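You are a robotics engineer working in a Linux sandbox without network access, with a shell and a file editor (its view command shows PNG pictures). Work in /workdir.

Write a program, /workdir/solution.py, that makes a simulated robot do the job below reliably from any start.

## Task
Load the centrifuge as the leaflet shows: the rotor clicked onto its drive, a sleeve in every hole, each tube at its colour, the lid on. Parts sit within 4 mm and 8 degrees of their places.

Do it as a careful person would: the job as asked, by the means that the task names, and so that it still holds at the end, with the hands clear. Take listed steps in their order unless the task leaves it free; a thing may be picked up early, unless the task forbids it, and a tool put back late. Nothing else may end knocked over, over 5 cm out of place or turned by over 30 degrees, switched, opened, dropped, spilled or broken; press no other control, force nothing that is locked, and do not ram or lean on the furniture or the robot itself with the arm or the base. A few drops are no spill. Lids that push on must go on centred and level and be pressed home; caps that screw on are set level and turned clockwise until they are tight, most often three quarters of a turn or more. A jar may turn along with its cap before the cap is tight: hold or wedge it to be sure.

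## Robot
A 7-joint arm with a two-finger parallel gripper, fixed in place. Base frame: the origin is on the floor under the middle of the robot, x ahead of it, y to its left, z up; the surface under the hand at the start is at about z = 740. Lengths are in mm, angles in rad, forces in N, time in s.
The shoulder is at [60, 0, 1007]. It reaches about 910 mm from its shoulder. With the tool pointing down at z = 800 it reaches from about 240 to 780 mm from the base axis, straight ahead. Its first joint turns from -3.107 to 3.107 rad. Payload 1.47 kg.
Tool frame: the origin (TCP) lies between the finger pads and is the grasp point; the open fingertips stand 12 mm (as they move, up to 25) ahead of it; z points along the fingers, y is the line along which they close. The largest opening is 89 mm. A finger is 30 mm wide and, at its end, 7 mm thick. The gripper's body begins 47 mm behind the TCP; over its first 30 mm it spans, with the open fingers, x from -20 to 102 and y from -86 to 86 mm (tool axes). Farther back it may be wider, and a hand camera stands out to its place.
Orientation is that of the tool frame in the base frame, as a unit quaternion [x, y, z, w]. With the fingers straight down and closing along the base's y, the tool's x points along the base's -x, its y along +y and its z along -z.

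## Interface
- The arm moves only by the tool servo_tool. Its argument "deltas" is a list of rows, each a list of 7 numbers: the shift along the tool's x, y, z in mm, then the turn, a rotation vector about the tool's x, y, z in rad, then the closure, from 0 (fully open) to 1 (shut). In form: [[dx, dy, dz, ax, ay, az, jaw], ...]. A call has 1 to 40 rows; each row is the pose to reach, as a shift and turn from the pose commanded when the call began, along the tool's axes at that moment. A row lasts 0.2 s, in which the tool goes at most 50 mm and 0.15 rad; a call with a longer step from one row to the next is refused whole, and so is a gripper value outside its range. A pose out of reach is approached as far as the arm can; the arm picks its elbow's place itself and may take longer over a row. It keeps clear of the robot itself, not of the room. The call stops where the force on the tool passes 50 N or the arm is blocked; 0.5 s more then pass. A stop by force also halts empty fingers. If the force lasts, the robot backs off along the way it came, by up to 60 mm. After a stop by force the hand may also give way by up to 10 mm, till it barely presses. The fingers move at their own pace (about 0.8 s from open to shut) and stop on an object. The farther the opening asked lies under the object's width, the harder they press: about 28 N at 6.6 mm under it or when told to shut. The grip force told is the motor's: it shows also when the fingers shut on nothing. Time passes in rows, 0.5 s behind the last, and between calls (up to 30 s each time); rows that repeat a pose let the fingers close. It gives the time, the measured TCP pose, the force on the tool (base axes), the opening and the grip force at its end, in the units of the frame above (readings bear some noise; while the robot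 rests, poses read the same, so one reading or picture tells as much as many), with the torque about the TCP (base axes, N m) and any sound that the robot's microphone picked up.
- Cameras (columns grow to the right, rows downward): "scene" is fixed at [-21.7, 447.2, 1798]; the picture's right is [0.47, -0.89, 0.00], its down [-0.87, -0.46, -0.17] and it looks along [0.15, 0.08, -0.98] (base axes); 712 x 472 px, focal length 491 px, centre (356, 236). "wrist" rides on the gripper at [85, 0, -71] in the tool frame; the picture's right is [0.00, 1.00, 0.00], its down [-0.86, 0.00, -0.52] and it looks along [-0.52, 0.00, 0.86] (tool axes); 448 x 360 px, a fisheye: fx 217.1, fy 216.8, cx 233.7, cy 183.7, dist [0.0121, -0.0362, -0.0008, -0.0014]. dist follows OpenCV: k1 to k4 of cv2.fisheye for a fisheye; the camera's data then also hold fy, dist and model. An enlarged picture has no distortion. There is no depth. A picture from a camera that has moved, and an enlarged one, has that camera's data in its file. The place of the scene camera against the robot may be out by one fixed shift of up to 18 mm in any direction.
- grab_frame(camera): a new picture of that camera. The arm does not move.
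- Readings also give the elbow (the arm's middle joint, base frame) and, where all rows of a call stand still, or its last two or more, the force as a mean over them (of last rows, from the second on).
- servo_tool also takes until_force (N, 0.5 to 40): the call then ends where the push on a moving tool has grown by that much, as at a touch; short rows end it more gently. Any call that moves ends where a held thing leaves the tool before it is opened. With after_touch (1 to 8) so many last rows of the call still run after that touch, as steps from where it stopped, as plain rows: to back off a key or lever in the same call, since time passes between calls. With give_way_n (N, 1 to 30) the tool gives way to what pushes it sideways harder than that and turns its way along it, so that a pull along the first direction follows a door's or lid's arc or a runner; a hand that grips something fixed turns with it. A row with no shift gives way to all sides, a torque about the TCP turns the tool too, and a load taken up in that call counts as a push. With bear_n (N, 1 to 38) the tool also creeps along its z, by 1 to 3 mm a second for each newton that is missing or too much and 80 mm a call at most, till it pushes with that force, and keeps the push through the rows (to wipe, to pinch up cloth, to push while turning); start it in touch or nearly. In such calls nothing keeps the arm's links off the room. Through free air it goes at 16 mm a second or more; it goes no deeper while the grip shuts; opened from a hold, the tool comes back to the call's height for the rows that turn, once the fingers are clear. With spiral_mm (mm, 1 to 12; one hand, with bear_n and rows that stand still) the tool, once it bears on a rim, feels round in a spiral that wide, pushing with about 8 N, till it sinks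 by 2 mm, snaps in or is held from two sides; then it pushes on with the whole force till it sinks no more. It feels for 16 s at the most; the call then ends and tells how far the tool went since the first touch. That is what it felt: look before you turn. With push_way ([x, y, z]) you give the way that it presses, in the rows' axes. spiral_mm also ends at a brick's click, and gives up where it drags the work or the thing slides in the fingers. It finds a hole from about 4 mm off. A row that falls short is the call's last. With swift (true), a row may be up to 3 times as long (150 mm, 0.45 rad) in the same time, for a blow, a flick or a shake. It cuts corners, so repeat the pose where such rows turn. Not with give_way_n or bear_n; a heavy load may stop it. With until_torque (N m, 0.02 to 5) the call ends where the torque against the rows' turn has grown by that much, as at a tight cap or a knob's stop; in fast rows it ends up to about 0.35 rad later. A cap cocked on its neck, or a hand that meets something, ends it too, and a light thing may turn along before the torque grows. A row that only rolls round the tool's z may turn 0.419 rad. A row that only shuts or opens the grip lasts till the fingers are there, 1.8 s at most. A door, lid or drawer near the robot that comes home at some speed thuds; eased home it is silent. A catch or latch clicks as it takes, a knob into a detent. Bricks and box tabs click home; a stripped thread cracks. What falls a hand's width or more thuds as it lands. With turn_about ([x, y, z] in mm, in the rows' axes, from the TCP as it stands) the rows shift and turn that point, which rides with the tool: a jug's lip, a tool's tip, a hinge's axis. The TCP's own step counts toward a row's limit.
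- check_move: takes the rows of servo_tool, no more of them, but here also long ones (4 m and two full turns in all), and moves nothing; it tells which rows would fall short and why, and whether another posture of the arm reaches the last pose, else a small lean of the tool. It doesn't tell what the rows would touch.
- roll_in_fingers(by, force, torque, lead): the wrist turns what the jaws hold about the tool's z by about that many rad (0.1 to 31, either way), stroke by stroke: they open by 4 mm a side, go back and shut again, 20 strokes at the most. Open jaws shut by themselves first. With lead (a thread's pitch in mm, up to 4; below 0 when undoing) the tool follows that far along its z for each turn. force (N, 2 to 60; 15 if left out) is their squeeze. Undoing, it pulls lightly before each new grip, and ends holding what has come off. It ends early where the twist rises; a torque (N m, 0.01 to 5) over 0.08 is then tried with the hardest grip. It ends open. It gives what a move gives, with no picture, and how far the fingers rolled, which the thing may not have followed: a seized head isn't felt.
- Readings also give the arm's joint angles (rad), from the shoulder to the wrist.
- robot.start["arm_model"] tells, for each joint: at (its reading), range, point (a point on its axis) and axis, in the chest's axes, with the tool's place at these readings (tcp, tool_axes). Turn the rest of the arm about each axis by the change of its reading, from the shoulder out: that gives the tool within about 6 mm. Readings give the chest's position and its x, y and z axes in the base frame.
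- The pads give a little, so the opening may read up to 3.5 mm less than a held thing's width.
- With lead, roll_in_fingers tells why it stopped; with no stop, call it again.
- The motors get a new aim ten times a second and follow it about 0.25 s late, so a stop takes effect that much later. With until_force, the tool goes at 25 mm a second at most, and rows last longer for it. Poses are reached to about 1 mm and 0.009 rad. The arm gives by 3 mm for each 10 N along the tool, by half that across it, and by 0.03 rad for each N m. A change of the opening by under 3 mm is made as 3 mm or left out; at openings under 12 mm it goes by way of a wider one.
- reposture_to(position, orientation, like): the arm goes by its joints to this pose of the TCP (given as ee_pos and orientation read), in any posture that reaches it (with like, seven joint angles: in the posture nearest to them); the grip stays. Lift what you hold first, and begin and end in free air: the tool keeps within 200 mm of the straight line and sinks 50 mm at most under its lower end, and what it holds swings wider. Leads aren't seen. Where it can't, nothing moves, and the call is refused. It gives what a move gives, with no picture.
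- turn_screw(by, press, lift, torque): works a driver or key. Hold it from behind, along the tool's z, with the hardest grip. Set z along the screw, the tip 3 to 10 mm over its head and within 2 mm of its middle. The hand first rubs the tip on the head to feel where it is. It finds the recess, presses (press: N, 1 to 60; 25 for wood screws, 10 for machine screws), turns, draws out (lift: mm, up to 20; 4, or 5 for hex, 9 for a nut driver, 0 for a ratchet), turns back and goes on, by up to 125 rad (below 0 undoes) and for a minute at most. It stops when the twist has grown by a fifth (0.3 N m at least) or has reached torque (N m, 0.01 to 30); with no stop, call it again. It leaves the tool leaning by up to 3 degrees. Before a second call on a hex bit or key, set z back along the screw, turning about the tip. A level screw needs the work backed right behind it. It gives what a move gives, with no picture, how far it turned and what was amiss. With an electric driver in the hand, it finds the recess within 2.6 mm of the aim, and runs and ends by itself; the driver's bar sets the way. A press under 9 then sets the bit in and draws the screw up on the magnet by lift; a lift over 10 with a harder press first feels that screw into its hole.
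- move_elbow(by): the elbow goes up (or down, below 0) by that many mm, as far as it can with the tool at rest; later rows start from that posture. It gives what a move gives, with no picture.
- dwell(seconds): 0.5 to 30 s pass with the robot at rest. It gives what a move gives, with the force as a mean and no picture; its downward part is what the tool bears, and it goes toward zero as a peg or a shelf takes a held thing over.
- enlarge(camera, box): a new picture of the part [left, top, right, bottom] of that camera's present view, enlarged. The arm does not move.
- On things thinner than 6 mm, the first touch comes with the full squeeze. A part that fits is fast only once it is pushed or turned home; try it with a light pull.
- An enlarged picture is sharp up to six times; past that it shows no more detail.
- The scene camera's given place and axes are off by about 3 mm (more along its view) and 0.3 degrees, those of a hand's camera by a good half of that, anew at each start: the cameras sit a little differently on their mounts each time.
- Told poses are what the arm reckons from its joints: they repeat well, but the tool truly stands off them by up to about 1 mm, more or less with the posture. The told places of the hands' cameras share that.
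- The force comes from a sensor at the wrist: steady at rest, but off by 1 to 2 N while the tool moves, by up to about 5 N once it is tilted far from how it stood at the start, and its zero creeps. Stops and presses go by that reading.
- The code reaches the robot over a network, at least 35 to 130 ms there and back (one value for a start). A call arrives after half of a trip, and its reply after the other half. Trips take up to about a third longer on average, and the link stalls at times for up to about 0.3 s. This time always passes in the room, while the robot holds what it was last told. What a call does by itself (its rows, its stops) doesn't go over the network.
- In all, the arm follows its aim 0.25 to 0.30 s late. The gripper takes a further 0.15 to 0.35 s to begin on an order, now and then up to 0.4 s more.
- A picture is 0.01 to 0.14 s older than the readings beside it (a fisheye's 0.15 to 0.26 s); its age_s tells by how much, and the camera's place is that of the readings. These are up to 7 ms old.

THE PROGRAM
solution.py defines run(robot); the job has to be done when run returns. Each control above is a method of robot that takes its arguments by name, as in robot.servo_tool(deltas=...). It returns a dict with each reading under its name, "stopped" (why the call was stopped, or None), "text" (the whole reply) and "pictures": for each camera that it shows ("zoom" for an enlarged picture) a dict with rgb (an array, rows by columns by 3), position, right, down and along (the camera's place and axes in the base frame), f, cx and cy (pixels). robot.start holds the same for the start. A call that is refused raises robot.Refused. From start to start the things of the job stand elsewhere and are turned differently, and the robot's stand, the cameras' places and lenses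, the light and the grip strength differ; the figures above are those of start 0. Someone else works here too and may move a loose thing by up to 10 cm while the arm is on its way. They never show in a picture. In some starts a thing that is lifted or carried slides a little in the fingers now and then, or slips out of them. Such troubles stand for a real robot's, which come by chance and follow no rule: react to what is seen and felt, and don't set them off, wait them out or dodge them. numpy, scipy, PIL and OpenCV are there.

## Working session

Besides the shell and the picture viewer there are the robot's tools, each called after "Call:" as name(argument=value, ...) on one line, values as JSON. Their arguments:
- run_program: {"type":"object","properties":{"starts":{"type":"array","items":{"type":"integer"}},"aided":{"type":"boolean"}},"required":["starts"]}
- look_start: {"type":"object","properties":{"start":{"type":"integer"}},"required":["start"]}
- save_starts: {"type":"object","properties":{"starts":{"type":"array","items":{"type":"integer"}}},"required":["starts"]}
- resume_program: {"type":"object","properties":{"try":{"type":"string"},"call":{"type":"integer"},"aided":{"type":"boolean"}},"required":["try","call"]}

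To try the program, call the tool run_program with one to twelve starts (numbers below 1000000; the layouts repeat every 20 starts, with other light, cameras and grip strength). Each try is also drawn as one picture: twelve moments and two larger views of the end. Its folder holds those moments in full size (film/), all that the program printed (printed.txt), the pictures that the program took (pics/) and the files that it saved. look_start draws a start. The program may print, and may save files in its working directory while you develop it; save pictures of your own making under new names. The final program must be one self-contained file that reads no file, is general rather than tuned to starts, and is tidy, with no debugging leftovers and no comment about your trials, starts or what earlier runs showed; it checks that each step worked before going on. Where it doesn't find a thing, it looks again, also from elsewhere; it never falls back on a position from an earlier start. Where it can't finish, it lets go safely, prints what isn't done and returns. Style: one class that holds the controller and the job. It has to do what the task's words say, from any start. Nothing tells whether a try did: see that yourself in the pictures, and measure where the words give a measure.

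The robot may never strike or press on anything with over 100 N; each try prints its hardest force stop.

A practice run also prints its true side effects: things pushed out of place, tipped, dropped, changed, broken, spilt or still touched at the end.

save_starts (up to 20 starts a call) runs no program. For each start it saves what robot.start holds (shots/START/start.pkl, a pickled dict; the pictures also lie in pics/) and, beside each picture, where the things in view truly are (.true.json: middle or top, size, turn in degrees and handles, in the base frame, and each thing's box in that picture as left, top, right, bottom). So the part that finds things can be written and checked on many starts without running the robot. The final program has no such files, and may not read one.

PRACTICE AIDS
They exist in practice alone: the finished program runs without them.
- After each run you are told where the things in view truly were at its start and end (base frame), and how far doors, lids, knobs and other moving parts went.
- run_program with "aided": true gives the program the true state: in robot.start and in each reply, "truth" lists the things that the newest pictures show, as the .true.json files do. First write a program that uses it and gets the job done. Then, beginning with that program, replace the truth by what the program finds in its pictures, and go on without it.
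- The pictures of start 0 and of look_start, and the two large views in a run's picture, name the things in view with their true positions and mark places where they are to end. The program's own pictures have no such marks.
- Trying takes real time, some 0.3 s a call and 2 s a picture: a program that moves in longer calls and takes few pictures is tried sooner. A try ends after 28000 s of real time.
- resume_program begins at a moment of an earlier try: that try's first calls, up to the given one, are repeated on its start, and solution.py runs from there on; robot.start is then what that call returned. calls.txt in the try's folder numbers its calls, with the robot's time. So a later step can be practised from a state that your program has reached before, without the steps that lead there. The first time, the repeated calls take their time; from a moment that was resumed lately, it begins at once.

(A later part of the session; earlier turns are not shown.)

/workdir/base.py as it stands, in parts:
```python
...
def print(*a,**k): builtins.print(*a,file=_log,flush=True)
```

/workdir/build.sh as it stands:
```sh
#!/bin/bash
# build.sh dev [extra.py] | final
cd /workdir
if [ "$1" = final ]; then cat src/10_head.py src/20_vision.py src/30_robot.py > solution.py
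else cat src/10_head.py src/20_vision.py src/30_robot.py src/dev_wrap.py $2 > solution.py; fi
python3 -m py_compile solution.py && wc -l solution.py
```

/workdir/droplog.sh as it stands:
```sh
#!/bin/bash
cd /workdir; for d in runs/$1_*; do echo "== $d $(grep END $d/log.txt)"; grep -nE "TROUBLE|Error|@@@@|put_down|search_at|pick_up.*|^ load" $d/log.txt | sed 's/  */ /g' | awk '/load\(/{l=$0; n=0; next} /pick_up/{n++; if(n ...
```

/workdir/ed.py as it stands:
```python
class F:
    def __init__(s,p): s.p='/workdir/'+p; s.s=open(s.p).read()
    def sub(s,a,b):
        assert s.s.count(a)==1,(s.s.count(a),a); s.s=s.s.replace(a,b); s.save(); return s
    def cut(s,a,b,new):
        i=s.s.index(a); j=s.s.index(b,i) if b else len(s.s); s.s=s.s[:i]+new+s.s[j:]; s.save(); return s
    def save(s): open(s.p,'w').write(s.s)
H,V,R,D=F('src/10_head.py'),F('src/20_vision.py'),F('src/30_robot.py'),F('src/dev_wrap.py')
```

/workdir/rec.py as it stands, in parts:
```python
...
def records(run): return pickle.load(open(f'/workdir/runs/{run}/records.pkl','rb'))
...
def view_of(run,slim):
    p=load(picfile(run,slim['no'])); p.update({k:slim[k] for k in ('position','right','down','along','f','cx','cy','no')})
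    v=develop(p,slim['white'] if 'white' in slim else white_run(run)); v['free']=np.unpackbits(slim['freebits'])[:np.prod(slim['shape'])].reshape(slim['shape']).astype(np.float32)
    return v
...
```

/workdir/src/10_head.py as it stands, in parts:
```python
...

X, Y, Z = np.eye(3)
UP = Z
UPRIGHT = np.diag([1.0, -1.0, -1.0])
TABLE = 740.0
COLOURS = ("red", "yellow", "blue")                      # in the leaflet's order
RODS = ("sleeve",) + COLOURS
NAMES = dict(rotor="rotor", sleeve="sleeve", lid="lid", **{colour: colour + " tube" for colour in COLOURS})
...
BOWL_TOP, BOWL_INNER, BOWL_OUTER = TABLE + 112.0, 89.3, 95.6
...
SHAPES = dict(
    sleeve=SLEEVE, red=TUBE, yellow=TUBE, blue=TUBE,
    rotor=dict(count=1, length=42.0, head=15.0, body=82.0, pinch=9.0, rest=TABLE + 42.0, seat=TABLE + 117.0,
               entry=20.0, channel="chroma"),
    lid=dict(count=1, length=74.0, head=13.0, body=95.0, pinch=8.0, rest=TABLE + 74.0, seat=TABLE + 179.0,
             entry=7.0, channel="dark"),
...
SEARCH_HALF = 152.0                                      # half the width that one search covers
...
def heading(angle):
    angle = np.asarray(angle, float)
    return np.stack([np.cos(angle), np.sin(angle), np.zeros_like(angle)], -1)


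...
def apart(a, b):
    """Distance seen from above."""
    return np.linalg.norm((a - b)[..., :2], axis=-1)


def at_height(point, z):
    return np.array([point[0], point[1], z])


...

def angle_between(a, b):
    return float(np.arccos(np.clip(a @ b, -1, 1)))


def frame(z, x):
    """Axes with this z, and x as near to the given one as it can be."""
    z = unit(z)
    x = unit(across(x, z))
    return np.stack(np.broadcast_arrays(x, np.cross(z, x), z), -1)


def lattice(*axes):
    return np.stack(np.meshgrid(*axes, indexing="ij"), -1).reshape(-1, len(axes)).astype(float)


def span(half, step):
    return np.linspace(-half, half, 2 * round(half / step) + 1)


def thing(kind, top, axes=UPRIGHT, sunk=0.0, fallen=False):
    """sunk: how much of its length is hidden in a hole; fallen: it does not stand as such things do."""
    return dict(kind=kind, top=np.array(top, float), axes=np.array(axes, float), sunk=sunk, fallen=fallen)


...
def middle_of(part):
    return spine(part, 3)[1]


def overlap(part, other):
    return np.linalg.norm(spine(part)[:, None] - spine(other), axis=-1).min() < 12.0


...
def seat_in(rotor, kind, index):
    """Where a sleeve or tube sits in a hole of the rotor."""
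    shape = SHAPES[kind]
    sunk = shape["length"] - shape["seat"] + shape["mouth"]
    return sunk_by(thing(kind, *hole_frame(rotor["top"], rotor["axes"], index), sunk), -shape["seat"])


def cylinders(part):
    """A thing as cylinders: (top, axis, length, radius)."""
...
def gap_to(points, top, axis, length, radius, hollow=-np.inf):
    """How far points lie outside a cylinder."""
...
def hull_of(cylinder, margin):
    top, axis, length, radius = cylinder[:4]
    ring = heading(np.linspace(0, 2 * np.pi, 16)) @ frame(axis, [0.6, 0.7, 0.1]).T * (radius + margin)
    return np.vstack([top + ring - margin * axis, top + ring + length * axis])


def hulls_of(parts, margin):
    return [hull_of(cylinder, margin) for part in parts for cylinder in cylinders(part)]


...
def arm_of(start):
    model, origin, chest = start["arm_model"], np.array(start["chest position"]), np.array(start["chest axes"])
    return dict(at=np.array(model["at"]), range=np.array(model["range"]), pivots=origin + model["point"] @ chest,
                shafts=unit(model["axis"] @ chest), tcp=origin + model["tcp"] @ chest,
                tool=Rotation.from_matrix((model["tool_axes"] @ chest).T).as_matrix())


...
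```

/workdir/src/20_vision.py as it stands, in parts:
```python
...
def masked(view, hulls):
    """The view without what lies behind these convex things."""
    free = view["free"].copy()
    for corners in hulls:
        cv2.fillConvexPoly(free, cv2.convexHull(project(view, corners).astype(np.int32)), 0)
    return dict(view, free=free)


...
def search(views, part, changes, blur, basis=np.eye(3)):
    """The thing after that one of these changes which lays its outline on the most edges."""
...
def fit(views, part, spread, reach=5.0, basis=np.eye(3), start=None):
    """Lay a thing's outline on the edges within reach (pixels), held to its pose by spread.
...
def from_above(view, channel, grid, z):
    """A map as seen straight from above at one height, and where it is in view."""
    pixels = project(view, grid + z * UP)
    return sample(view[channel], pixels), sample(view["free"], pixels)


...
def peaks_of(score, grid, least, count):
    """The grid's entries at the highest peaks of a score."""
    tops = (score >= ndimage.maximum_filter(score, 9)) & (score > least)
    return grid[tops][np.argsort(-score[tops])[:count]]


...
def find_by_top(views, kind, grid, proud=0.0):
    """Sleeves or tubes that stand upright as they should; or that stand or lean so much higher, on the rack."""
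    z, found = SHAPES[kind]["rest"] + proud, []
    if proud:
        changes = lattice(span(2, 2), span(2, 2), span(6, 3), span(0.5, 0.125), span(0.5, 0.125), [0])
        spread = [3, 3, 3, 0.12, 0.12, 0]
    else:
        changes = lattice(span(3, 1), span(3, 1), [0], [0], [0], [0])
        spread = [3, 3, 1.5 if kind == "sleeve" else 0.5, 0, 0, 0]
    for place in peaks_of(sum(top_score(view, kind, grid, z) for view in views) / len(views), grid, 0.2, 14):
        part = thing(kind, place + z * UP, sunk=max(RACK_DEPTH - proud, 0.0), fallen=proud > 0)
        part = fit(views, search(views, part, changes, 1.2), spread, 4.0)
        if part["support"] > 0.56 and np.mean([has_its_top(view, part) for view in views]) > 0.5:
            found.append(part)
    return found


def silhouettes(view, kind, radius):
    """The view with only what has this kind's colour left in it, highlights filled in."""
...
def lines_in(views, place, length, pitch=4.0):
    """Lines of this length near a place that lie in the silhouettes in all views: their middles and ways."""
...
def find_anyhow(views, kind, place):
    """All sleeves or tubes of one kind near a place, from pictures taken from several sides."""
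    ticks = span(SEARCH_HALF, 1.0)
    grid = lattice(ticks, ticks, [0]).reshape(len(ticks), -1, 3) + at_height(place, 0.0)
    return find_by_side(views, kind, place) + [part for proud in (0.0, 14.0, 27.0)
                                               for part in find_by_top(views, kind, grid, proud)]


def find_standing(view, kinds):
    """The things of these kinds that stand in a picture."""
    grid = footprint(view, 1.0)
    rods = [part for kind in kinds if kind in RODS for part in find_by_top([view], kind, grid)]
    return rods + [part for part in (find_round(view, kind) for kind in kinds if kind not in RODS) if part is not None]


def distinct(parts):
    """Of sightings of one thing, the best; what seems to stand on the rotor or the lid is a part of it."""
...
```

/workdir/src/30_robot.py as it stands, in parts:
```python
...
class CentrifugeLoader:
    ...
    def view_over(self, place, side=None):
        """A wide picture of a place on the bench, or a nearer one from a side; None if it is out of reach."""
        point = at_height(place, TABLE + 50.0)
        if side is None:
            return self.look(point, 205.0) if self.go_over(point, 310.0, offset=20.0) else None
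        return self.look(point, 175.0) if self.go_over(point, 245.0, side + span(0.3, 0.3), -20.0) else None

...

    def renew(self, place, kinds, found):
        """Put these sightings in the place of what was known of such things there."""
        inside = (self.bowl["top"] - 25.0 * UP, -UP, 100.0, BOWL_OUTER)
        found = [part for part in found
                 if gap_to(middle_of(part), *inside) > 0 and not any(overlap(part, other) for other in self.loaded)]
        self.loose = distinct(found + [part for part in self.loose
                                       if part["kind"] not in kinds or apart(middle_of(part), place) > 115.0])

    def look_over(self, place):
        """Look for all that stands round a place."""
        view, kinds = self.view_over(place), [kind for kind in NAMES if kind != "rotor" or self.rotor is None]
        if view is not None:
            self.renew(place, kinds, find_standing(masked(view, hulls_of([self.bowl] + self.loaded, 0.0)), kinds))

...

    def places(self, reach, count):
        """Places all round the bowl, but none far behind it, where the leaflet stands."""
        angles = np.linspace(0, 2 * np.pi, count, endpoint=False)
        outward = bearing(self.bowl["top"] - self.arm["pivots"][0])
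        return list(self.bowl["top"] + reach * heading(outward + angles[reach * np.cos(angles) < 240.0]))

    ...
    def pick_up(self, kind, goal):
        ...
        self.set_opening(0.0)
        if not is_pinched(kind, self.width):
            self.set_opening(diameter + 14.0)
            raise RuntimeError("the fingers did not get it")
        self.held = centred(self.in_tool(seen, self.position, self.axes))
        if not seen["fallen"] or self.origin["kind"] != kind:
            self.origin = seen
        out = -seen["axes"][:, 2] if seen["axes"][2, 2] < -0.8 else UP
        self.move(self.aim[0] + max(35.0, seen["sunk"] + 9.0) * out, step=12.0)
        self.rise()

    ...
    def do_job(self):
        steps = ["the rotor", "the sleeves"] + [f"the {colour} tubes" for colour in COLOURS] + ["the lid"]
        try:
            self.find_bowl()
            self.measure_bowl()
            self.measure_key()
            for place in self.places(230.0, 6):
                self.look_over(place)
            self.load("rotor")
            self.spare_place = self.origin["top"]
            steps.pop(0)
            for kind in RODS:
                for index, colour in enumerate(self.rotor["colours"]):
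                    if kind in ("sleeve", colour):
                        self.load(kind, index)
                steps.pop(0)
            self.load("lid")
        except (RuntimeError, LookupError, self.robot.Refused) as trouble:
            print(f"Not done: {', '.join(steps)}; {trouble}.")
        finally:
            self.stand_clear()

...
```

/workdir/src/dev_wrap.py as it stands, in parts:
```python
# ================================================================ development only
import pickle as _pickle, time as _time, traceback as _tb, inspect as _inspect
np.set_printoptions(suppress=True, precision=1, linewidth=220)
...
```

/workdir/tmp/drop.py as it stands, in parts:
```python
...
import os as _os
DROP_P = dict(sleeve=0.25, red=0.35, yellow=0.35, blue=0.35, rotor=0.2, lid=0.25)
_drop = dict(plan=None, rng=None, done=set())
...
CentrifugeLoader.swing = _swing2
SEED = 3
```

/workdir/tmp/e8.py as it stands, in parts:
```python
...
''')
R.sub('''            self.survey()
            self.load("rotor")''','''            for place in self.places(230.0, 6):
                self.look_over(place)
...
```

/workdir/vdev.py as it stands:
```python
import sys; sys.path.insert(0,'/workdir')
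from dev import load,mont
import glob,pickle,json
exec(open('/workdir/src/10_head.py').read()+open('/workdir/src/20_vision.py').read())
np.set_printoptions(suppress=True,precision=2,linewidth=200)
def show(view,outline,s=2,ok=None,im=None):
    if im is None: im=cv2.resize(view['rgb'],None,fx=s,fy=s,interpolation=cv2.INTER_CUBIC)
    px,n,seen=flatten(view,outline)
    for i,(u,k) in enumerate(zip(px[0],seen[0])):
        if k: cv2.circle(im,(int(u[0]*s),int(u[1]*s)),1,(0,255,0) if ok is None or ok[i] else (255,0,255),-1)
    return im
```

```bash
cd /workdir && sed -i 's/\/search_at\/{printf "%s ", substr(\$0,1,32); next}/\/search_at\/{printf "S"; next} \/no way there\/{printf "w"; next}/' droplog.sh; ./droplog.sh 034 | sed "s/np.str_//; s/\(0\.[0-9][0-9]\)[0-9]*/\1/" | cut -c1-170
```

```text
== runs/034_start60  END t 1064.1 calls 629
> 87: load(sleeve, 0)
102: @@@@@@ DROP sleeve (('rise'), 0.74) [289.3 458.1 936.1]
106: @@@@@@ LIES 
107: !!!!!! TROUBLE it left the fingers
108: pick_up(sleeve, <sl
S> 152: load(sleeve, 1)
168: @@@@@@ DROP sleeve (('rise'), 0.55) [190.1 312.7 917. ]
172: @@@@@@ LIES tube sleeve [228.0, 363.0, 752.0] tilt87
173: !!!!!! TROUBLE it left the fingers
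174: pick_up(sleeve, <sl
S> 222: load(sleeve, 2)
238: @@@@@@ DROP sleeve (('rise'), 0.93) [345.9 384.2 962.7]
242: @@@@@@ LIES 
243: !!!!!! TROUBLE it left the fingers
244: pick_up(sleeve, <sl
S> 327: load(sleeve, 4)
346: @@@@@@ DROP sleeve (('carry'), 0.86) [178.4 567.9 971.2]
350: @@@@@@ LIES tube sleeve [159.0, 547.0, 861.0] tilt76
351: !!!!!! TROUBLE it left the fingers
373: pick_up(sleeve, <sl
SSSSSSSSSSwwwwSSwwwwSSSSSSSSSSSSSSSSSSSwwwwSSwwwwS== runs/034_start61  END t 1111.2 calls 649
> 126: load(sleeve, 1)
144: @@@@@@ DROP sleeve (('carry'), 0.52) [362.1 461.4 971.1]
148: @@@@@@ LIES 
149: !!!!!! TROUBLE it left the fingers
171: pick_up(sleeve, <sl
SSSSS> 292: load(sleeve, 3)
310: @@@@@@ DROP sleeve (('carry'), 0.50) [277.4 452.9 970.9]
314: @@@@@@ LIES 
315: !!!!!! TROUBLE it left the fingers
337: pick_up(sleeve, <sl
SSSSSSSSSSSSwSSSSS> 509: load(sleeve, 4)
519: !!!!!! TROUBLE it is not where it was
520: pick_up(sleeve, <sl
SSSSSSSSSSSSSSSSS== runs/034_start64  END t 629.3 calls 444
> 348: load(red, 3)
366: @@@@@@ DROP red (('carry'), 0.56) [ 286.8 549.7 1010.8]
370: @@@@@@ LIES red sample tube [315.0, 486.0, 778.0] tilt89
371: !!!!!! TROUBLE it left the fingers
397: pick_up(red, <red [
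S> 477: load(yellow, 5)
491: @@@@@@ DROP yellow (('lift'), 0.75) [443.6 486.6 861.3]
495: @@@@@@ LIES 
496: !!!!!! TROUBLE it left the fingers
497: pick_up(yellow, <ye
S> 579: load(blue, 4)
594: @@@@@@ DROP blue (('lift'), 0.52) [412. 448.6 853.4]
598: @@@@@@ LIES 
599: !!!!!! TROUBLE it left the fingers
600: pick_up(blue, <blue
S> 644: load(lid, None)
658: @@@@@@ DROP lid (('rise'), 0.69) [128.3 795.6 958.8]
662: @@@@@@ LIES 
663: !!!!!! TROUBLE it left the fingers
664: pick_up(lid, <lid [
S== runs/034_start65  END t 1269.8 calls 825
> 220: load(sleeve, 2)
235: @@@@@@ DROP sleeve (('lift'), 0.76) [421.3 393.5 845.4]
239: @@@@@@ LIES 
240: !!!!!! TROUBLE it left the fingers
241: pick_up(sleeve, <sl
S> 437: load(red, 3)
457: @@@@@@ DROP red (('carry'), 0.61) [ 410.5 542.2 1012.2]
461: @@@@@@ LIES red sample tube [401.0, 542.0, 862.0] tilt84
462: !!!!!! TROUBLE it left the fingers
488: pick_up(red, <red [
SS519: !!!!!! TROUBLE the hand has no room to put it in
522: !!!!!! TROUBLE the hand has no room to put it in
523: put_down(<red [308. 604.8 879.3] ax[-30 30 -91]>)
w536: put_down(<red [308. 604.8 879.3] ax[-30 30 -91]>)
548: pick_up(red, <red [
S> 591: load(yellow, 2)
610: @@@@@@ DROP yellow (('carry'), 0.85) [ 367.7 562. 1011.7]
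614: @@@@@@ LIES yellow sample tube [359.0, 608.0, 861.0] tilt84
615: !!!!!! TROUBLE it left the fingers
640: pick_up(yellow, <ye
Sw671: !!!!!! TROUBLE the hand has no room to put it in
672: put_down(<yellow [299. 570.5 879.3] ax[-41 -11 -91]>)
685: pick_up(yellow, <ye
S> 735: load(yellow, 5)
754: @@@@@@ DROP yellow (('carry'), 0.56) [ 388.2 540.4 1011.4]
758: @@@@@@ LIES yellow sample tube [443.0, 487.0, 778.0] tilt88
759: !!!!!! TROUBLE it left the fingers
785: pick_up(yellow, <ye
792: !!!!!! TROUBLE it is not where it was
793: pick_up(yellow, <ye
SSS827: !!!!!! TROUBLE it is not where it was
828: pick_up(yellow, <ye
SSSSSSS899: !!!!!! TROUBLE it is not where it was
900: pick_up(yellow, <ye
909: !!!!!! TROUBLE it is not where it was
910: pick_up(yellow, <ye
S> 954: load(blue, 1)
969: @@@@@@ DROP blue (('rise'), 0.39) [496.5 518.1 926.5]
973: @@@@@@ LIES 
974: !!!!!! TROUBLE it left the fingers
975: pick_up(blue, <blue
w> 1026: load(blue, 4)
1035: !!!!!! TROUBLE it is not where it was
1036: pick_up(blue, <blu
SSSS== runs/034_start66  END t 1188.3 calls 695
> 32: load(rotor, None)
61: @@@@@@ DROP rotor (('rise'), 0.68) [392.5 299.5 905.9]
65: @@@@@@ LIES 
66: !!!!!! TROUBLE it left the fingers
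67: pick_up(rotor, <roto
S> 164: load(sleeve, 1)
179: @@@@@@ DROP sleeve (('rise'), 0.48) [355.8 -62.7 906.6]
183: @@@@@@ LIES tube sleeve [455.0, -46.0, 752.0] tilt87
184: !!!!!! TROUBLE it left the fingers
185: pick_up(sleeve, <sl
SS> 317: load(sleeve, 4)
334: @@@@@@ DROP sleeve (('rise'), 0.62) [ 466.9 -137.2 926.5]
338: @@@@@@ LIES tube sleeve [455.0, -46.0, 752.0] tilt87; tube sleeve [467.0, -109.0, 781.0] tilt87
339: !!!!!! TROUBLE it left the fingers
340: pick_up(sleeve, <sl
SSSSSSSSwwwwSSSSSSSSS498: !!!!!! TROUBLE it is not where it was
499: pick_up(sleeve, <sl
S523: !!!!!! TROUBLE the hand has no room to put it in
526: !!!!!! TROUBLE the hand has no room to put it in
527: put_down(<sleeve [456.6 52.5 858.9] ax[-37 -21 -91]>)
539: pick_up(sleeve, <sl
SSSSSSSSSSSwwwwSSSSSSS
```

```bash
cd /workdir && sed -n '185,215p' runs/034_start66/log.txt | grep -E "find_any|plan_|search" | cut -c1-260;  echo; grep -n -m3 "find_anyhow" <(sed -n '373,$p' runs/034_start60/log.txt) | cut -c1-200; echo;  grep -n -m3 "find_anyhow" <(sed -n '171,$p' runs/034_start61/log.txt) | cut -c1-200; grep -n -m2 "find_anyhow" <(sed -n '337,$p' runs/034_start61/log.txt) | cut -c1-200; echo; sed -n '785,915p' runs/034_start65/log.txt | grep -E "find_any|plan_|TROUBLE|fit" | cut -c1-260
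```

```text
     search_at([356.  -62.8 906.7], sleeve)
       find_anyhow((pic116, pic119, pic122), sleeve) -> (<sleeve [ 416.  -180.8  806.5] ax[   0    0 -100] s=0.94>, <sleeve [ 466.8 -138.   806.8] ax[   0    0 -100] s=0.94>, <sleeve [ 463.9 -183.8  806.6] ax[   0    0 -100] s=0.93>, <sleeve [ 416.1 -180.8  80
     search_at([ 416.  -140.8  852. ], sleeve)
       find_anyhow((pic128, pic131, pic134), sleeve) -> (<sleeve [485.3 -52.8 758.7] ax[-98  15 -16] FALLEN s=0.78>, <sleeve [ 463.9 -183.9  807.2] ax[   0    0 -100] s=0.97>, <sleeve [ 416.2 -180.8  807.2] ax[   0    0 -100] s=1.00>, <sleeve [ 466.9 -138.2  8
     plan_grasp(<sleeve [485.3 -52.8 758.7] ax[-98  15 -16] FALLEN s=0.78>, <sleeve [534.4  97.6 858.9] ax[ 37  21 -91]>) -> (-3.23, [451.4 -58.6 772.6], z[ 60  37 -71]x157) [1.9s]
     plan_grasp(<sleeve [ 416.2 -180.8  807.2] ax[   0    0 -100] s=1.00>, <sleeve [534.4  97.6 858.9] ax[ 37  21 -91]>) -> (4.75, [ 416.2 -180.8  818.7], z[   0    0 -100]x30) [0.1s]

9:       find_anyhow((pic253, pic256, pic259), sleeve) -> (<sleeve [288.5 458.  807.3] ax[   0    0 -100] s=0.89>, <sleeve [288.4 458.  807.7] ax[   0    2 -100] FALLEN s=0.80>) [9.3s]
17:       find_anyhow((pic265, pic268, pic271), sleeve) -> (<sleeve [288.9 457.9 806.8] ax[   0    0 -100] s=0.97>, <sleeve [288.8 458.  807.5] ax[   1    1 -100] FALLEN s=0.96>) [9.4s]
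25:       find_anyhow((pic277, pic280, pic283), sleeve) -> () [3.2s]

9:       find_anyhow((pic110, pic113, pic116), sleeve) -> () [8.8s]
17:       find_anyhow((pic122, pic125, pic128), sleeve) -> () [9.3s]
25:       find_anyhow((pic134, pic137, pic140), sleeve) -> (<sleeve [181.7 389.4 801.6] ax[   0    0 -100] s=0.95>) [4.4s]
9:       find_anyhow((pic242, pic245, pic248), sleeve) -> () [9.3s]
17:       find_anyhow((pic254, pic257, pic260), sleeve) -> () [9.5s]

     plan_grasp(<yellow [-42.7 774.1 826. ] ax[   0    0 -100] s=0.59>, <yellow [367.3 589.2 879.3] ax[ 41  11 -91]>) -> (4.37, [-44.8 770.5 835.8], z[ 30  52 -80]x60) [0.3s]
       fit((pic512), <yellow [-36.7 768.1 826. ] ax[   0    0 -100] s=0.59>) -> <yellow [-36.6 768.1 826. ] ax[   0    0 -100] s=0.38> [0.0s]
     !!!!!! TROUBLE it is not where it was
       find_anyhow((pic519, pic522, pic525), yellow) -> () [6.1s]
       find_anyhow((pic531, pic534, pic537), yellow) -> () [6.9s]
     plan_grasp(<yellow [-140.6  857.6  826. ] ax[   0    0 -100] s=0.59>, <yellow [367.3 589.2 879.3] ax[ 41  11 -91]>) -> (-30.00, [-140.2  857.5  834.9], z[ 19  -5 -98]x165) [0.1s]
       find_anyhow((pic543, pic546, pic549), yellow) -> () [3.9s]
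     plan_grasp(<yellow [-140.6  857.6  826. ] ax[   0    0 -100] s=0.59>, <yellow [367.3 589.2 879.3] ax[ 41  11 -91]>) -> (-30.00, [-140.2  857.8  834.9], z[ 19   5 -98]x-165) [0.1s]
     plan_grasp(<yellow [-45.7 780.5 826. ] ax[   0    0 -100] s=0.58>, <yellow [367.3 589.2 879.3] ax[ 41  11 -91]>) -> (4.37, [-42.7 777.5 835.8], z[-43  43 -80]x135) [0.2s]
       fit((pic554), <yellow [-52.7 781.5 826. ] ax[   0    0 -100] s=0.58>) -> <yellow [-52.6 781.1 826. ] ax[   0    0 -100] s=0.55> [0.0s]
     !!!!!! TROUBLE it is not where it was
     plan_grasp(<yellow [-140.6  857.6  826. ] ax[   0    0 -100] s=0.59>, <yellow [367.3 589.2 879.3] ax[ 41  11 -91]>) -> (-30.00, [-140.3  857.4  834.9], z[ 14 -14 -98]x135) [0.1s]
       find_anyhow((pic561, pic564, pic567), yellow) -> () [6.2s]
     plan_grasp(<yellow [-140.6  857.6  826. ] ax[   0    0 -100] s=0.59>, <yellow [367.3 589.2 879.3] ax[ 41  11 -91]>) -> (-30.00, [-140.4  858.   834.9], z[ 10  17 -98]x-120) [0.1s]
       find_anyhow((pic573, pic576, pic579), yellow) -> () [6.9s]
     plan_grasp(<yellow [-140.6  857.6  826. ] ax[   0    0 -100] s=0.59>, <yellow [367.3 589.2 879.3] ax[ 41  11 -91]>) -> (-30.00, [-140.2  857.9  834.9], z[ 17  10 -98]x-150) [0.1s]
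       find_anyhow((pic585, pic588, pic591), yellow) -> () [3.7s]
     plan_grasp(<yellow [-140.6  857.6  826. ] ax[   0    0 -100] s=0.59>, <yellow [367.3 589.2 879.3] ax[ 41  11 -91]>) -> (-30.00, [-140.2  857.9  834.9], z[ 17  10 -98]x-150) [0.1s]
       find_anyhow((pic597, pic600, pic603), yellow) -> () [0.3s]
     plan_grasp(<yellow [-140.6  857.6  826. ] ax[   0    0 -100] s=0.59>, <yellow [367.3 589.2 879.3] ax[ 41  11 -91]>) -> (-30.00, [-140.2  857.4  834.9], z[ 17 -10 -98]x150) [0.1s]
       find_anyhow((pic609, pic612, pic615), yellow) -> () [2.8s]
     plan_grasp(<yellow [-140.6  857.6  826. ] ax[   0    0 -100] s=0.59>, <yellow [367.3 589.2 879.3] ax[ 41  11 -91]>) -> (-30.00, [-140.2  857.6  834.9], z[ 20   0 -98]x180) [0.1s]
       find_anyhow((pic621, pic624, pic627), yellow) -> () [0.3s]
     plan_grasp(<yellow [-140.6  857.6  826. ] ax[   0    0 -100] s=0.59>, <yellow [367.3 589.2 879.3] ax[ 41  11 -91]>) -> (-30.00, [-140.3  857.9  834.9], z[ 14  14 -98]x-135) [0.1s]
       find_anyhow((pic633, pic636, pic639), yellow) -> (<yellow [472.  458.9 781. ] ax[-69  73  -5] FALLEN s=0.79>) [8.1s]
     plan_grasp(<yellow [429.  487.6 826. ] ax[   0    0 -100] s=0.71>, <yellow [367.3 589.2 879.3] ax[ 41  11 -91]>) -> (6.30, [428.8 487.9 835. ], z[-10  17 -98]x-60) [0.1s]
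       fit((pic644), <yellow [436.  490.6 826. ] ax[   0    0 -100] s=0.71>) -> <yellow [435.9 489.8 826. ] ax[   0    0 -100] s=0.34> [0.0s]
     !!!!!! TROUBLE it is not where it was
     plan_grasp(<yellow [-140.6  857.6  826. ] ax[   0    0 -100] s=0.59>, <yellow [367.3 589.2 879.3] ax[ 41  11 -91]>) -> (-30.00, [-140.8  858.   834.9], z[-10  17 -98]x-60) [0.1s]
     plan_grasp(<yellow [446.2 468.2 826. ] ax[   0    0 -100] s=0.57>, <yellow [367.3 589.2 879.3] ax[ 41  11 -91]>) -> (5.27, [446.2 468.6 834.9], z[  0  20 -98]x-90) [0.1s]
       fit((pic650), <yellow [442.2 469.2 826. ] ax[   0    0 -100] s=0.57>) -> <yellow [442.6 469.1 826. ] ax[   0    0 -100] s=0.54> [0.0s]
     !!!!!! TROUBLE it is not where it was
     plan_grasp(<yellow [-140.6  857.6  826. ] ax[   0    0 -100] s=0.59>, <yellow [367.3 589.2 879.3] ax[ 41  11 -91]>) -> (-30.00, [-140.6  858.1  834.9], z[  0  20 -98]x-90) [0.1s]
```

```bash
cd /workdir && cat > tmp/e15.py <<'E'
import sys; args=sys.argv[1:]; sys.argv=sys.argv[:1]
exec(open('/workdir/rec.py').read())
TN={'sleeve':'tube sleeve',**{c:c+' sample tube' for c in COLOURS}}
S={}
for d in sorted(sum([glob.glob(f'/workdir/runs/{a}_*') for a in args],[])):
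    run=os.path.basename(d); R=[r for r in records(run) if r[0] in('find_standing','find_anyhow')]
    for i,r in enumerate(R):
        T=r[4]+(R[i-1][4] if r[0]=='find_anyhow' else [])
        bowl=[np.array(t['centre']) for q in R for t in q[4] if t['name']=='bench centrifuge'][0]
        for p in distinct(r[3]):
            if p['kind'] not in RODS: continue
            m=middle_of(p)
            if apart(m,bowl)<96 and (m[2]<827 or abs(p['axes'][2,2])>0.8): continue
            ok=any(t['name']==TN[p['kind']] and np.linalg.norm(t['centre']-m)<9 for t in T)
            S.setdefault((r[0][5:],'sleeve' if p['kind']=='sleeve' else 'tube','up' if not p['fallen'] else 'lean' if abs(p['axes'][2,2])>.8 else 'lie',ok),[]).append(p['support'])
for k,v in sorted(S.items()): print(str(k).ljust(42),np.histogram(v,[.5,.6,.65,.7,.75,.8,.9,1.01])[0])
E
OMP_NUM_THREADS=1 python3 tmp/e15.py 033 034;  OMP_NUM_THREADS=1 python3 rec.py 034_start60 253 256 034_start61 110 113 242 034_start66 128
```

```text
('anyhow', 'sleeve', 'lie', True)          [0 0 1 3 1 1 1]
('anyhow', 'sleeve', 'up', True)           [ 0  0  0  0  0  7 28]
('anyhow', 'tube', 'lean', False)          [1 0 0 0 0 0 0]
('anyhow', 'tube', 'lie', True)            [0 0 0 1 2 3 5]
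('anyhow', 'tube', 'up', True)             [0 0 0 0 3 5 1]
('standing', 'sleeve', 'up', False)        [0 0 0 2 0 0 0]
('standing', 'sleeve', 'up', True)         [  0   0   0   7  12  30 114]
('standing', 'tube', 'up', False)          [28 38 15 13  7  1  0]
('standing', 'tube', 'up', True)           [  2  11  17  29  30 134 171]
```

View /workdir/tmp/m0.png

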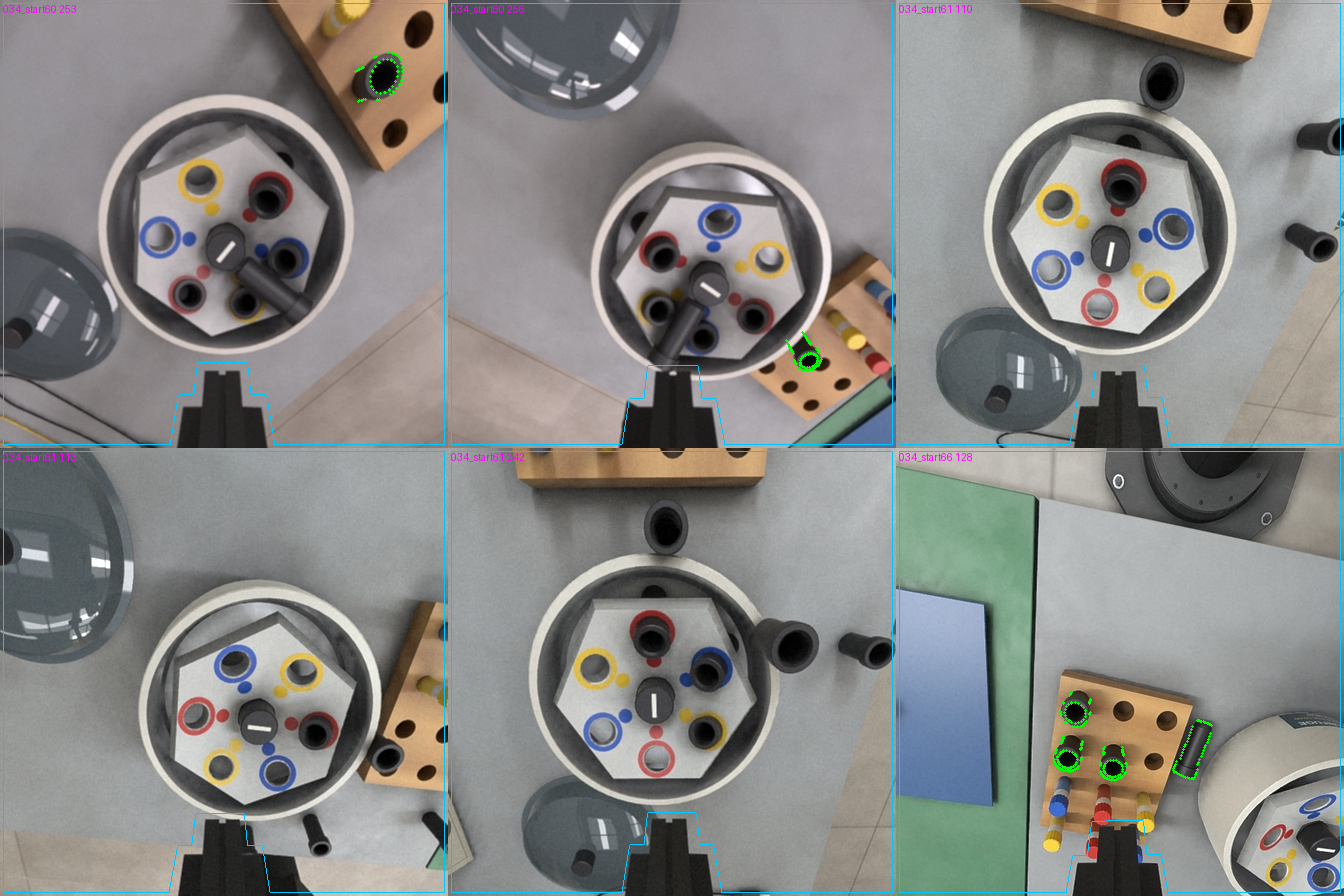

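```bash
cd /workdir && cat > lying.py <<'E'
import sys; args=sys.argv[1:]; sys.argv=sys.argv[:1]
exec(open('/workdir/rec.py').read())
import time
TN={'sleeve':'tube sleeve',**{c:c+' sample tube' for c in COLOURS}}
def cases(*nums):
    out=[]
    for d in sorted(sum([glob.glob(f'/workdir/runs/{a}_*') for a in nums],[])):
        run=os.path.basename(d); R=[r for r in records(run) if r[0] in('find_standing','find_anyhow')]
        bowl=[np.array(t['centre']) for q in R for t in q[4] if t['name']=='bench centrifuge'][0]
        for i,r in enumerate(R):
            if r[0]!='find_anyhow': continue
            T={tuple(t['centre']):t for t in R[i-1][4]+r[4] if t['name']==TN[r[1][1]]}
            for c,t in T.items():
                c=np.array(c)
                if 32<t['tilt']<150 and np.abs(c-r[1][2])[:2].max()<125: out.append(dict(run=run,slim=r[1][0],kind=r[1][1],place=r[1][2],true=c,inbowl=apart(c,bowl)<96,all=list(T.values()),bowl=bowl,found=r[3]))
    return out
if __name__=='__main__':
    for c in cases(*args): print(c['run'],c['slim'][0]['no'],c['kind'],c['true'],c['inbowl'],[round(p['support'],2) for p in c['found'] if np.linalg.norm(middle_of(p)-c['true'])<9])
E
OMP_NUM_THREADS=1 python3 lying.py 029 033 034 | sed 's/np.float64//g' | grep sleeve
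```

```text
029_start3 122 sleeve [433. 378. 782.] False [(0.84)]
029_start8 205 sleeve [226. 516. 865.] True []
029_start8 217 sleeve [226. 516. 865.] True []
029_start8 402 sleeve [226. 516. 865.] True []
029_start8 414 sleeve [226. 516. 865.] True []
033_start16 120 sleeve [400. 191. 752.] False [(0.66), (0.93)]
034_start60 123 sleeve [228. 363. 752.] False [(0.84)]
034_start60 253 sleeve [159. 547. 861.] True []
034_start60 265 sleeve [159. 547. 861.] True []
034_start60 452 sleeve [159. 547. 861.] True []
034_start60 464 sleeve [159. 547. 861.] True []
034_start66 116 sleeve [455. -46. 752.] False []
034_start66 128 sleeve [455. -46. 752.] False [(0.78)]
034_start66 218 sleeve [455. -46. 752.] False []
034_start66 218 sleeve [ 467. -109.  781.] False [(0.74)]
034_start66 230 sleeve [455. -46. 752.] False []
034_start66 230 sleeve [ 467. -109.  781.] False [(0.69)]
034_start66 254 sleeve [455. -46. 752.] False []
034_start66 413 sleeve [455. -46. 752.] False []
034_start66 413 sleeve [ 467. -109.  781.] False [(0.72)]
034_start66 442 sleeve [392. 301. 752.] False [(0.73), (0.7)]
034_start66 508 sleeve [455. -46. 752.] False []
034_start66 520 sleeve [455. -46. 752.] False []
034_start66 544 sleeve [455. -46. 752.] False []
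```

```bash
cd /workdir && cat > tmp/e16.py <<'E'
__name__='x'
exec(open('/workdir/lying.py').read())
def side2(views,kind,place,hulls,mode):
    shape, found = SHAPES[kind], []
    plain = [silhouettes(masked(view,hulls) if 'm' in mode else view, kind, shape["body"] * view["f"] / np.linalg.norm(place - view["position"])) for view in views]
    changes = lattice(span(8, 4), span(3, 3), span(9, 3), span(0.1, 0.1), span(0.24, 0.12), [0])
    L=lines_in(plain, place, shape["length"]); rank=np.linalg.norm(L[:,0]-c['true'],axis=1)
    for middle, way in L:
        for axis in (way, -way):
            part = thing(kind, middle - axis * shape["length"] / 2, frame(axis, UP), fallen=True); basis = part["axes"]
            if 'r' in mode:
                part = search(views, part, lattice(span(8, 4), span(3, 3), span(15, 3), span(0.1, 0.1), span(0.36, 0.12), [0]), 1.5, basis)
                part = fit(views, part, [5, 5, 5, 0.2, 0.2, 0], 4.0, basis)
            else: part = fit(plain, search(plain, part, changes, 2.5, basis), [5, 5, 5, 0.2, 0.2, 0], 5.0, basis)
            part = fit(views, part, [2, 2, 2, 0.05, 0.05, 0], 2.5, part["axes"])
            found.append(part)
    good=[round(float(p['support']),2) for p in found if np.linalg.norm(middle_of(p)-c['true'])<5]; bad=max(p['support'] for p in found if np.linalg.norm(middle_of(p)-c['true'])>9)
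    return f"{mode}: line#{rank.argmin()} {rank.min():.0f}mm good{good} bad{bad:.2f}"
for c in cases('029','034'):
    if c['kind']!='sleeve' or not c['inbowl']: continue
    views=[view_of(c['run'],s) for s in c['slim']]
    rot=[r[3] for r in records(c['run']) if r[0]=='fit' and r[1][1]['kind']=='rotor'][-1]
    seats=[seat_in(rot,'sleeve',i) for i in range(6)]
    loaded=[s for s in seats if any(np.linalg.norm(middle_of(s)-t['centre'])<6 for t in c['all'])]
    hulls=[hull_of((rot['top'],-UP,22.,15.),1.0)]+[hull_of(cylinders(s)[0],1.0) for s in loaded]
    print(c['run'],c['slim'][0]['no'],len(loaded),*[side2(views,'sleeve',c['place'],hulls,m) for m in ('','m','r','mr')],sep=' | ',flush=True)
E
OMP_NUM_THREADS=1 timeout 570 python3 tmp/e16.py
```

```text
029_start8 | 205 | 4 | : line#7 17mm good[] bad0.42 | m: line#4 63mm good[] bad0.38 | r: line#7 17mm good[] bad0.43 | mr: line#4 63mm good[] bad0.43
029_start8 | 217 | 4 | : line#7 16mm good[] bad0.42 | m: line#1 58mm good[] bad0.41 | r: line#7 16mm good[] bad0.41 | mr: line#1 58mm good[] bad0.41
029_start8 | 402 | 5 | : line#9 18mm good[] bad0.42 | m: line#2 61mm good[] bad0.38 | r: line#9 18mm good[] bad0.43 | mr: line#2 61mm good[] bad0.42
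029_start8 | 414 | 5 | : line#1 57mm good[] bad0.37 | m: line#1 57mm good[] bad0.33 | r: line#1 57mm good[] bad0.44 | mr: line#1 57mm good[] bad0.44
034_start60 | 253 | 4 | : line#7 21mm good[] bad0.39 | m: line#2 52mm good[] bad0.39 | r: line#7 21mm good[] bad0.38 | mr: line#2 52mm good[] bad0.38
034_start60 | 265 | 4 | : line#7 23mm good[] bad0.39 | m: line#7 27mm good[] bad0.41 | r: line#7 23mm good[] bad0.47 | mr: line#7 27mm good[] bad0.47
034_start60 | 452 | 5 | : line#5 20mm good[] bad0.40 | m: line#1 55mm good[] bad0.36 | r: line#5 20mm good[] bad0.44 | mr: line#1 55mm good[] bad0.44
034_start60 | 464 | 5 | : line#9 22mm good[] bad0.41 | m: line#2 46mm good[] bad0.37 | r: line#9 22mm good[] bad0.40 | mr: line#2 46mm good[] bad0.40
```

```bash
cd /workdir && cat > tmp/e17.py <<'E'
__name__='x'
exec(open('/workdir/lying.py').read())
def bars_in(views, kind, place, heights, pitch=2.0, count=8):
    shape=SHAPES[kind]; channel='dark' if kind=='sleeve' else kind
    ticks=span(SEARCH_HALF,pitch); grid=lattice(ticks,ticks,[0]).reshape(len(ticks),-1,3)+at_height(place,0)
    reach=span(shape['length']/2,pitch); offsets=lattice(reach,reach,[0]).reshape(len(reach),-1,3)
    merit=np.zeros(grid.shape[:2]); lines=np.zeros(grid.shape[:2]+(2,3))
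    for z in heights:
        slopes=0
        for view in views:
            plane,free=from_above(view,channel,grid,z)
            s=np.stack(np.gradient(cv2.GaussianBlur(plane,(0,0),0.7)),-1)
            slopes=slopes+s*free[...,None]/(np.linalg.norm(s,axis=-1,keepdims=True)+0.012)/len(views)
        for angle in np.linspace(0,np.pi,24,endpoint=False):
            way,side=heading(angle),heading(angle+np.pi/2)
            out=offsets@side
            k=np.exp(-0.5*((np.abs(out)-shape['body']-0.5)/1.6)**2)*(np.abs(offsets@way)<shape['length']/2-2)
            score=cv2.filter2D(slopes@side[:2],-1,-np.sign(out)*k/k.sum(),borderType=cv2.BORDER_CONSTANT)
            better=score>merit; lines[better,0]=grid[better]+z*UP; lines[better,1]=way; merit=np.maximum(merit,score)
    return peaks_of(merit,lines,0.1,count)
def side2(views,kind,place):
    shape, found = SHAPES[kind], []
    t0=time.process_time()
    L=bars_in(views,kind,place,np.arange(TABLE+11,TABLE+140,7.0)); rank=np.linalg.norm(L[:,0]-c['true'],axis=1); t1=time.process_time()
    for middle, way in L:
        for axis in (way, -way):
            part = thing(kind, middle - axis * shape["length"] / 2, frame(axis, UP), fallen=True); basis = part["axes"]
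            part = search(views, part, lattice(span(12, 4), span(3, 3), span(15, 3), span(0.1, 0.1), span(0.36, 0.12), [0]), 1.5, basis)
            part = fit(views, part, [5, 5, 5, 0.2, 0.2, 0], 4.0, basis)
            part = fit(views, part, [2, 2, 2, 0.05, 0.05, 0], 2.5, part["axes"])
            found.append(part)
    good=[round(float(p['support']),2) for p in found if np.linalg.norm(middle_of(p)-c['true'])<5]; bad=max(p['support'] for p in found if np.linalg.norm(middle_of(p)-c['true'])>9)
    return f"line#{rank.argmin()} {rank.min():.0f}mm good{good} bad{bad:.2f} t {t1-t0:.1f} {time.process_time()-t1:.1f}"
for c in cases('029','033','034'):
    if c['kind']!='sleeve': continue
    views=[view_of(c['run'],s) for s in c['slim']]
    print(c['run'],c['slim'][0]['no'],c['true'],side2(views,'sleeve',c['place']),sep=' | ',flush=True)
E
OMP_NUM_THREADS=1 timeout 570 python3 tmp/e17.py
```

```text
029_start3 | 122 | [433. 378. 782.] | line#0 10mm good[0.66, 0.83] bad0.47 t 0.7 5.0
029_start8 | 205 | [226. 516. 865.] | line#7 58mm good[] bad0.41 t 0.6 4.8
029_start8 | 217 | [226. 516. 865.] | line#7 54mm good[] bad0.42 t 0.7 5.1
029_start8 | 402 | [226. 516. 865.] | line#7 58mm good[] bad0.44 t 0.7 4.9
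029_start8 | 414 | [226. 516. 865.] | line#6 50mm good[] bad0.44 t 0.6 4.9
033_start16 | 120 | [400. 191. 752.] | line#0 7mm good[0.93, 0.66] bad0.55 t 0.6 4.6
034_start60 | 123 | [228. 363. 752.] | line#0 2mm good[0.83] bad0.54 t 0.6 4.5
034_start60 | 253 | [159. 547. 861.] | line#5 53mm good[] bad0.44 t 0.6 4.6
034_start60 | 265 | [159. 547. 861.] | line#7 51mm good[] bad0.42 t 0.6 4.6
034_start60 | 452 | [159. 547. 861.] | line#5 49mm good[] bad0.37 t 0.6 4.6
034_start60 | 464 | [159. 547. 861.] | line#6 48mm good[] bad0.39 t 0.6 4.6
034_start66 | 116 | [455. -46. 752.] | line#1 14mm good[] bad0.48 t 0.6 4.9
034_start66 | 128 | [455. -46. 752.] | line#5 20mm good[] bad0.47 t 0.7 5.1
034_start66 | 218 | [455. -46. 752.] | line#5 20mm good[] bad0.74 t 0.6 4.9
034_start66 | 218 | [ 467. -109.  781.] | line#0 6mm good[0.74] bad0.49 t 0.6 4.7
034_start66 | 230 | [455. -46. 752.] | line#7 17mm good[] bad0.57 t 0.6 4.6
034_start66 | 230 | [ 467. -109.  781.] | line#0 10mm good[] bad0.51 t 0.6 4.8
034_start66 | 254 | [455. -46. 752.] | line#4 47mm good[] bad0.42 t 0.6 5.0
034_start66 | 413 | [455. -46. 752.] | line#2 19mm good[] bad0.56 t 0.6 4.7
034_start66 | 413 | [ 467. -109.  781.] | line#0 7mm good[0.56] bad0.48 t 0.6 4.8
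034_start66 | 442 | [392. 301. 752.] | line#0 6mm good[0.7, 0.95] bad0.54 t 0.7 4.8
034_start66 | 508 | [455. -46. 752.] | line#3 113mm good[] bad0.43 t 0.6 4.9
034_start66 | 520 | [455. -46. 752.] | line#4 22mm good[] bad0.43 t 0.6 4.8
034_start66 | 544 | [455. -46. 752.] | line#3 20mm good[] bad0.48 t 0.6 4.8
```

```bash
cd /workdir && python3 - <<'E'
import sys; sys.path.insert(0,'/workdir')
from ed import *
R.cut('''    def renew(self, place, kinds, found):''','''    def places(self''','''    def standing_at(self, place, kinds):
        """The things of these kinds that stand round a place."""
        view = self.view_over(place)
        return [] if view is None else find_standing(masked(view, hulls_of([self.bowl] + self.loaded, 0.0)), kinds)

    def survey(self):
        """Look all round the bowl, and keep the surest sightings of each kind."""
        found = distinct([part for place in self.places(230.0, 6) for part in self.standing_at(place, NAMES)])
        for kind in NAMES:
            self.loose += [part for part in found if part["kind"] == kind][:SHAPES[kind]["count"]]

    def search_at(self, place, kind):
        """Look anew for one kind at a place; for sleeves or tubes from three sides, as they may have fallen."""
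        if kind in RODS:
            self.side = (self.side + 0.8) % 2.1
            views = [self.view_over(place, self.side + side) for side in (-3.1, -1.0, 1.0)]
            views = [view for view in views if view is not None]
            if len(views) < 2:
                return
            found = find_anyhow(views, kind, at_height(place, TABLE + 40.0))
        else:
            found = self.standing_at(place, [kind])
        under_rotor = (self.bowl["top"] - 25.0 * UP, -UP, 100.0, BOWL_OUTER)
        found = [part for part in found if gap_to(middle_of(part), *under_rotor) > 0
                 and not any(overlap(part, other) for other in self.loaded)]
        self.loose = distinct(found + [part for part in self.loose
                                       if part["kind"] != kind or apart(middle_of(part), place) > 115.0])

''')
R.sub('''            for place in self.places(230.0, 6):
                self.look_over(place)
''','''            self.survey()
''')
V.sub("for proud in (0.0, 14.0, 27.0)","for proud in (0.0, 14.0, 27.0, 58.0, 108.0)")
V.sub("or that stand or lean so much higher, on the rack.","or that stand or lean so much higher, on something.")
H.cut("def angle_between","def frame","")
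H.sub("X, Y, Z = np.eye(3)\n","_, Y, Z = np.eye(3)\n")
D.sub("import pickle as _pickle","X = np.eye(3)[0]\nimport pickle as _pickle")
E
sed -i 's/^exec(open(.\/workdir\/src\/10_head.py.).read()+open(.\/workdir\/src\/20_vision.py.).read())/&; X=np.eye(3)[0]/' vdev.py
cat > tmp/e18.py <<'E'
__name__='x'
exec(open('/workdir/lying.py').read())
for run,nos in (('034_start61',(110,122,242,254)),('034_start60',(253,452)),('034_start65',(519,531))):
  for no in nos:
    r=[r for r in records(run) if r[0]=='find_anyhow' and r[1][0][0]['no']==no][0]
    t0=time.process_time(); f=distinct(find_anyhow([view_of(run,s) for s in r[1][0]],r[1][1],r[1][2]))
    print(run,no,round(time.process_time()-t0),*[f"{np.round(middle_of(p))} z{p['axes'][2,2]:.2f} s{p['support']:.2f}" for p in f],sep=' | ')
    print('     truth',[t['centre'] for t in r[4] if t['name']==TN[r[1][1]]])
E
OMP_NUM_THREADS=1 python3 tmp/e18.py
```

```text
034_start61 | 110 | 16 | [341. 505. 832.] z-0.90 s0.64
     truth [[179.0, 389.0, 771.0], [259.0, 351.0, 771.0], [388.0, 255.0, 771.0], [338.0, 504.0, 830.0], [365.0, 461.0, 833.0], [471.0, 350.0, 775.0]]
034_start61 | 122 | 16 | [367. 461. 834.] z-1.00 s0.69 | [341. 506. 831.] z-0.90 s0.60
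     truth [[179.0, 389.0, 771.0], [259.0, 351.0, 771.0], [388.0, 255.0, 771.0], [338.0, 504.0, 830.0], [365.0, 461.0, 833.0], [471.0, 350.0, 775.0]]
034_start61 | 242 | 16 | [277. 454. 883.] z-1.00 s0.88 | [244. 530. 831.] z-0.91 s0.74
     truth [[179.0, 389.0, 771.0], [275.0, 453.0, 883.0], [241.0, 530.0, 830.0], [338.0, 504.0, 830.0], [365.0, 461.0, 833.0], [282.0, 489.0, 830.0]]
034_start61 | 254 | 16 | [244. 530. 831.] z-0.91 s0.75 | [367. 461. 834.] z-1.00 s0.71 | [340. 505. 831.] z-0.91 s0.63
     truth [[179.0, 389.0, 771.0], [275.0, 453.0, 883.0], [241.0, 530.0, 830.0], [338.0, 504.0, 830.0], [365.0, 461.0, 833.0], [282.0, 489.0, 830.0]]
034_start60 | 253 | 15 | [289. 458. 776.] z-1.00 s0.89 | [151. 621. 831.] z-0.91 s0.70
     truth [[159.0, 547.0, 861.0], [232.0, 539.0, 831.0], [176.0, 524.0, 830.0], [289.0, 457.0, 775.0], [150.0, 621.0, 830.0], [135.0, 565.0, 831.0]]
034_start60 | 452 | 16 | [206. 636. 831.] z-0.91 s0.67 | [151. 621. 831.] z-0.91 s0.66
     truth [[159.0, 547.0, 861.0], [232.0, 539.0, 831.0], [176.0, 524.0, 830.0], [206.0, 636.0, 831.0], [150.0, 621.0, 830.0], [135.0, 565.0, 831.0]]
034_start65 | 519 | 8
     truth [[443.0, 487.0, 778.0], [283.0, 566.0, 842.0]]
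034_start65 | 531 | 9
     truth [[443.0, 487.0, 778.0], [283.0, 566.0, 842.0]]
```

```bash
cd /workdir && python3 - <<'E'
import sys; sys.path.insert(0,'/workdir')
from ed import *
R.sub('''                 and not any(overlap(part, other) for other in self.loaded)]''','''                 and not any(other["kind"] == kind and overlap(part, other) for other in self.loaded)]''')
R.sub('''max(35.0, seen["sunk"] + 9.0) * out''','''60.0 * out''')
E
sed -i 's/^SEED = 3/SEED = 4/; s/sleeve=0.25, red=0.35, yellow=0.35, blue=0.35, rotor=0.2, lid=0.25/sleeve=0.12, red=0.3, yellow=0.3, blue=0.3, rotor=0.4, lid=0.6/' tmp/drop.py; ./build.sh dev tmp/drop.py
```

```text
1490 solution.py
```

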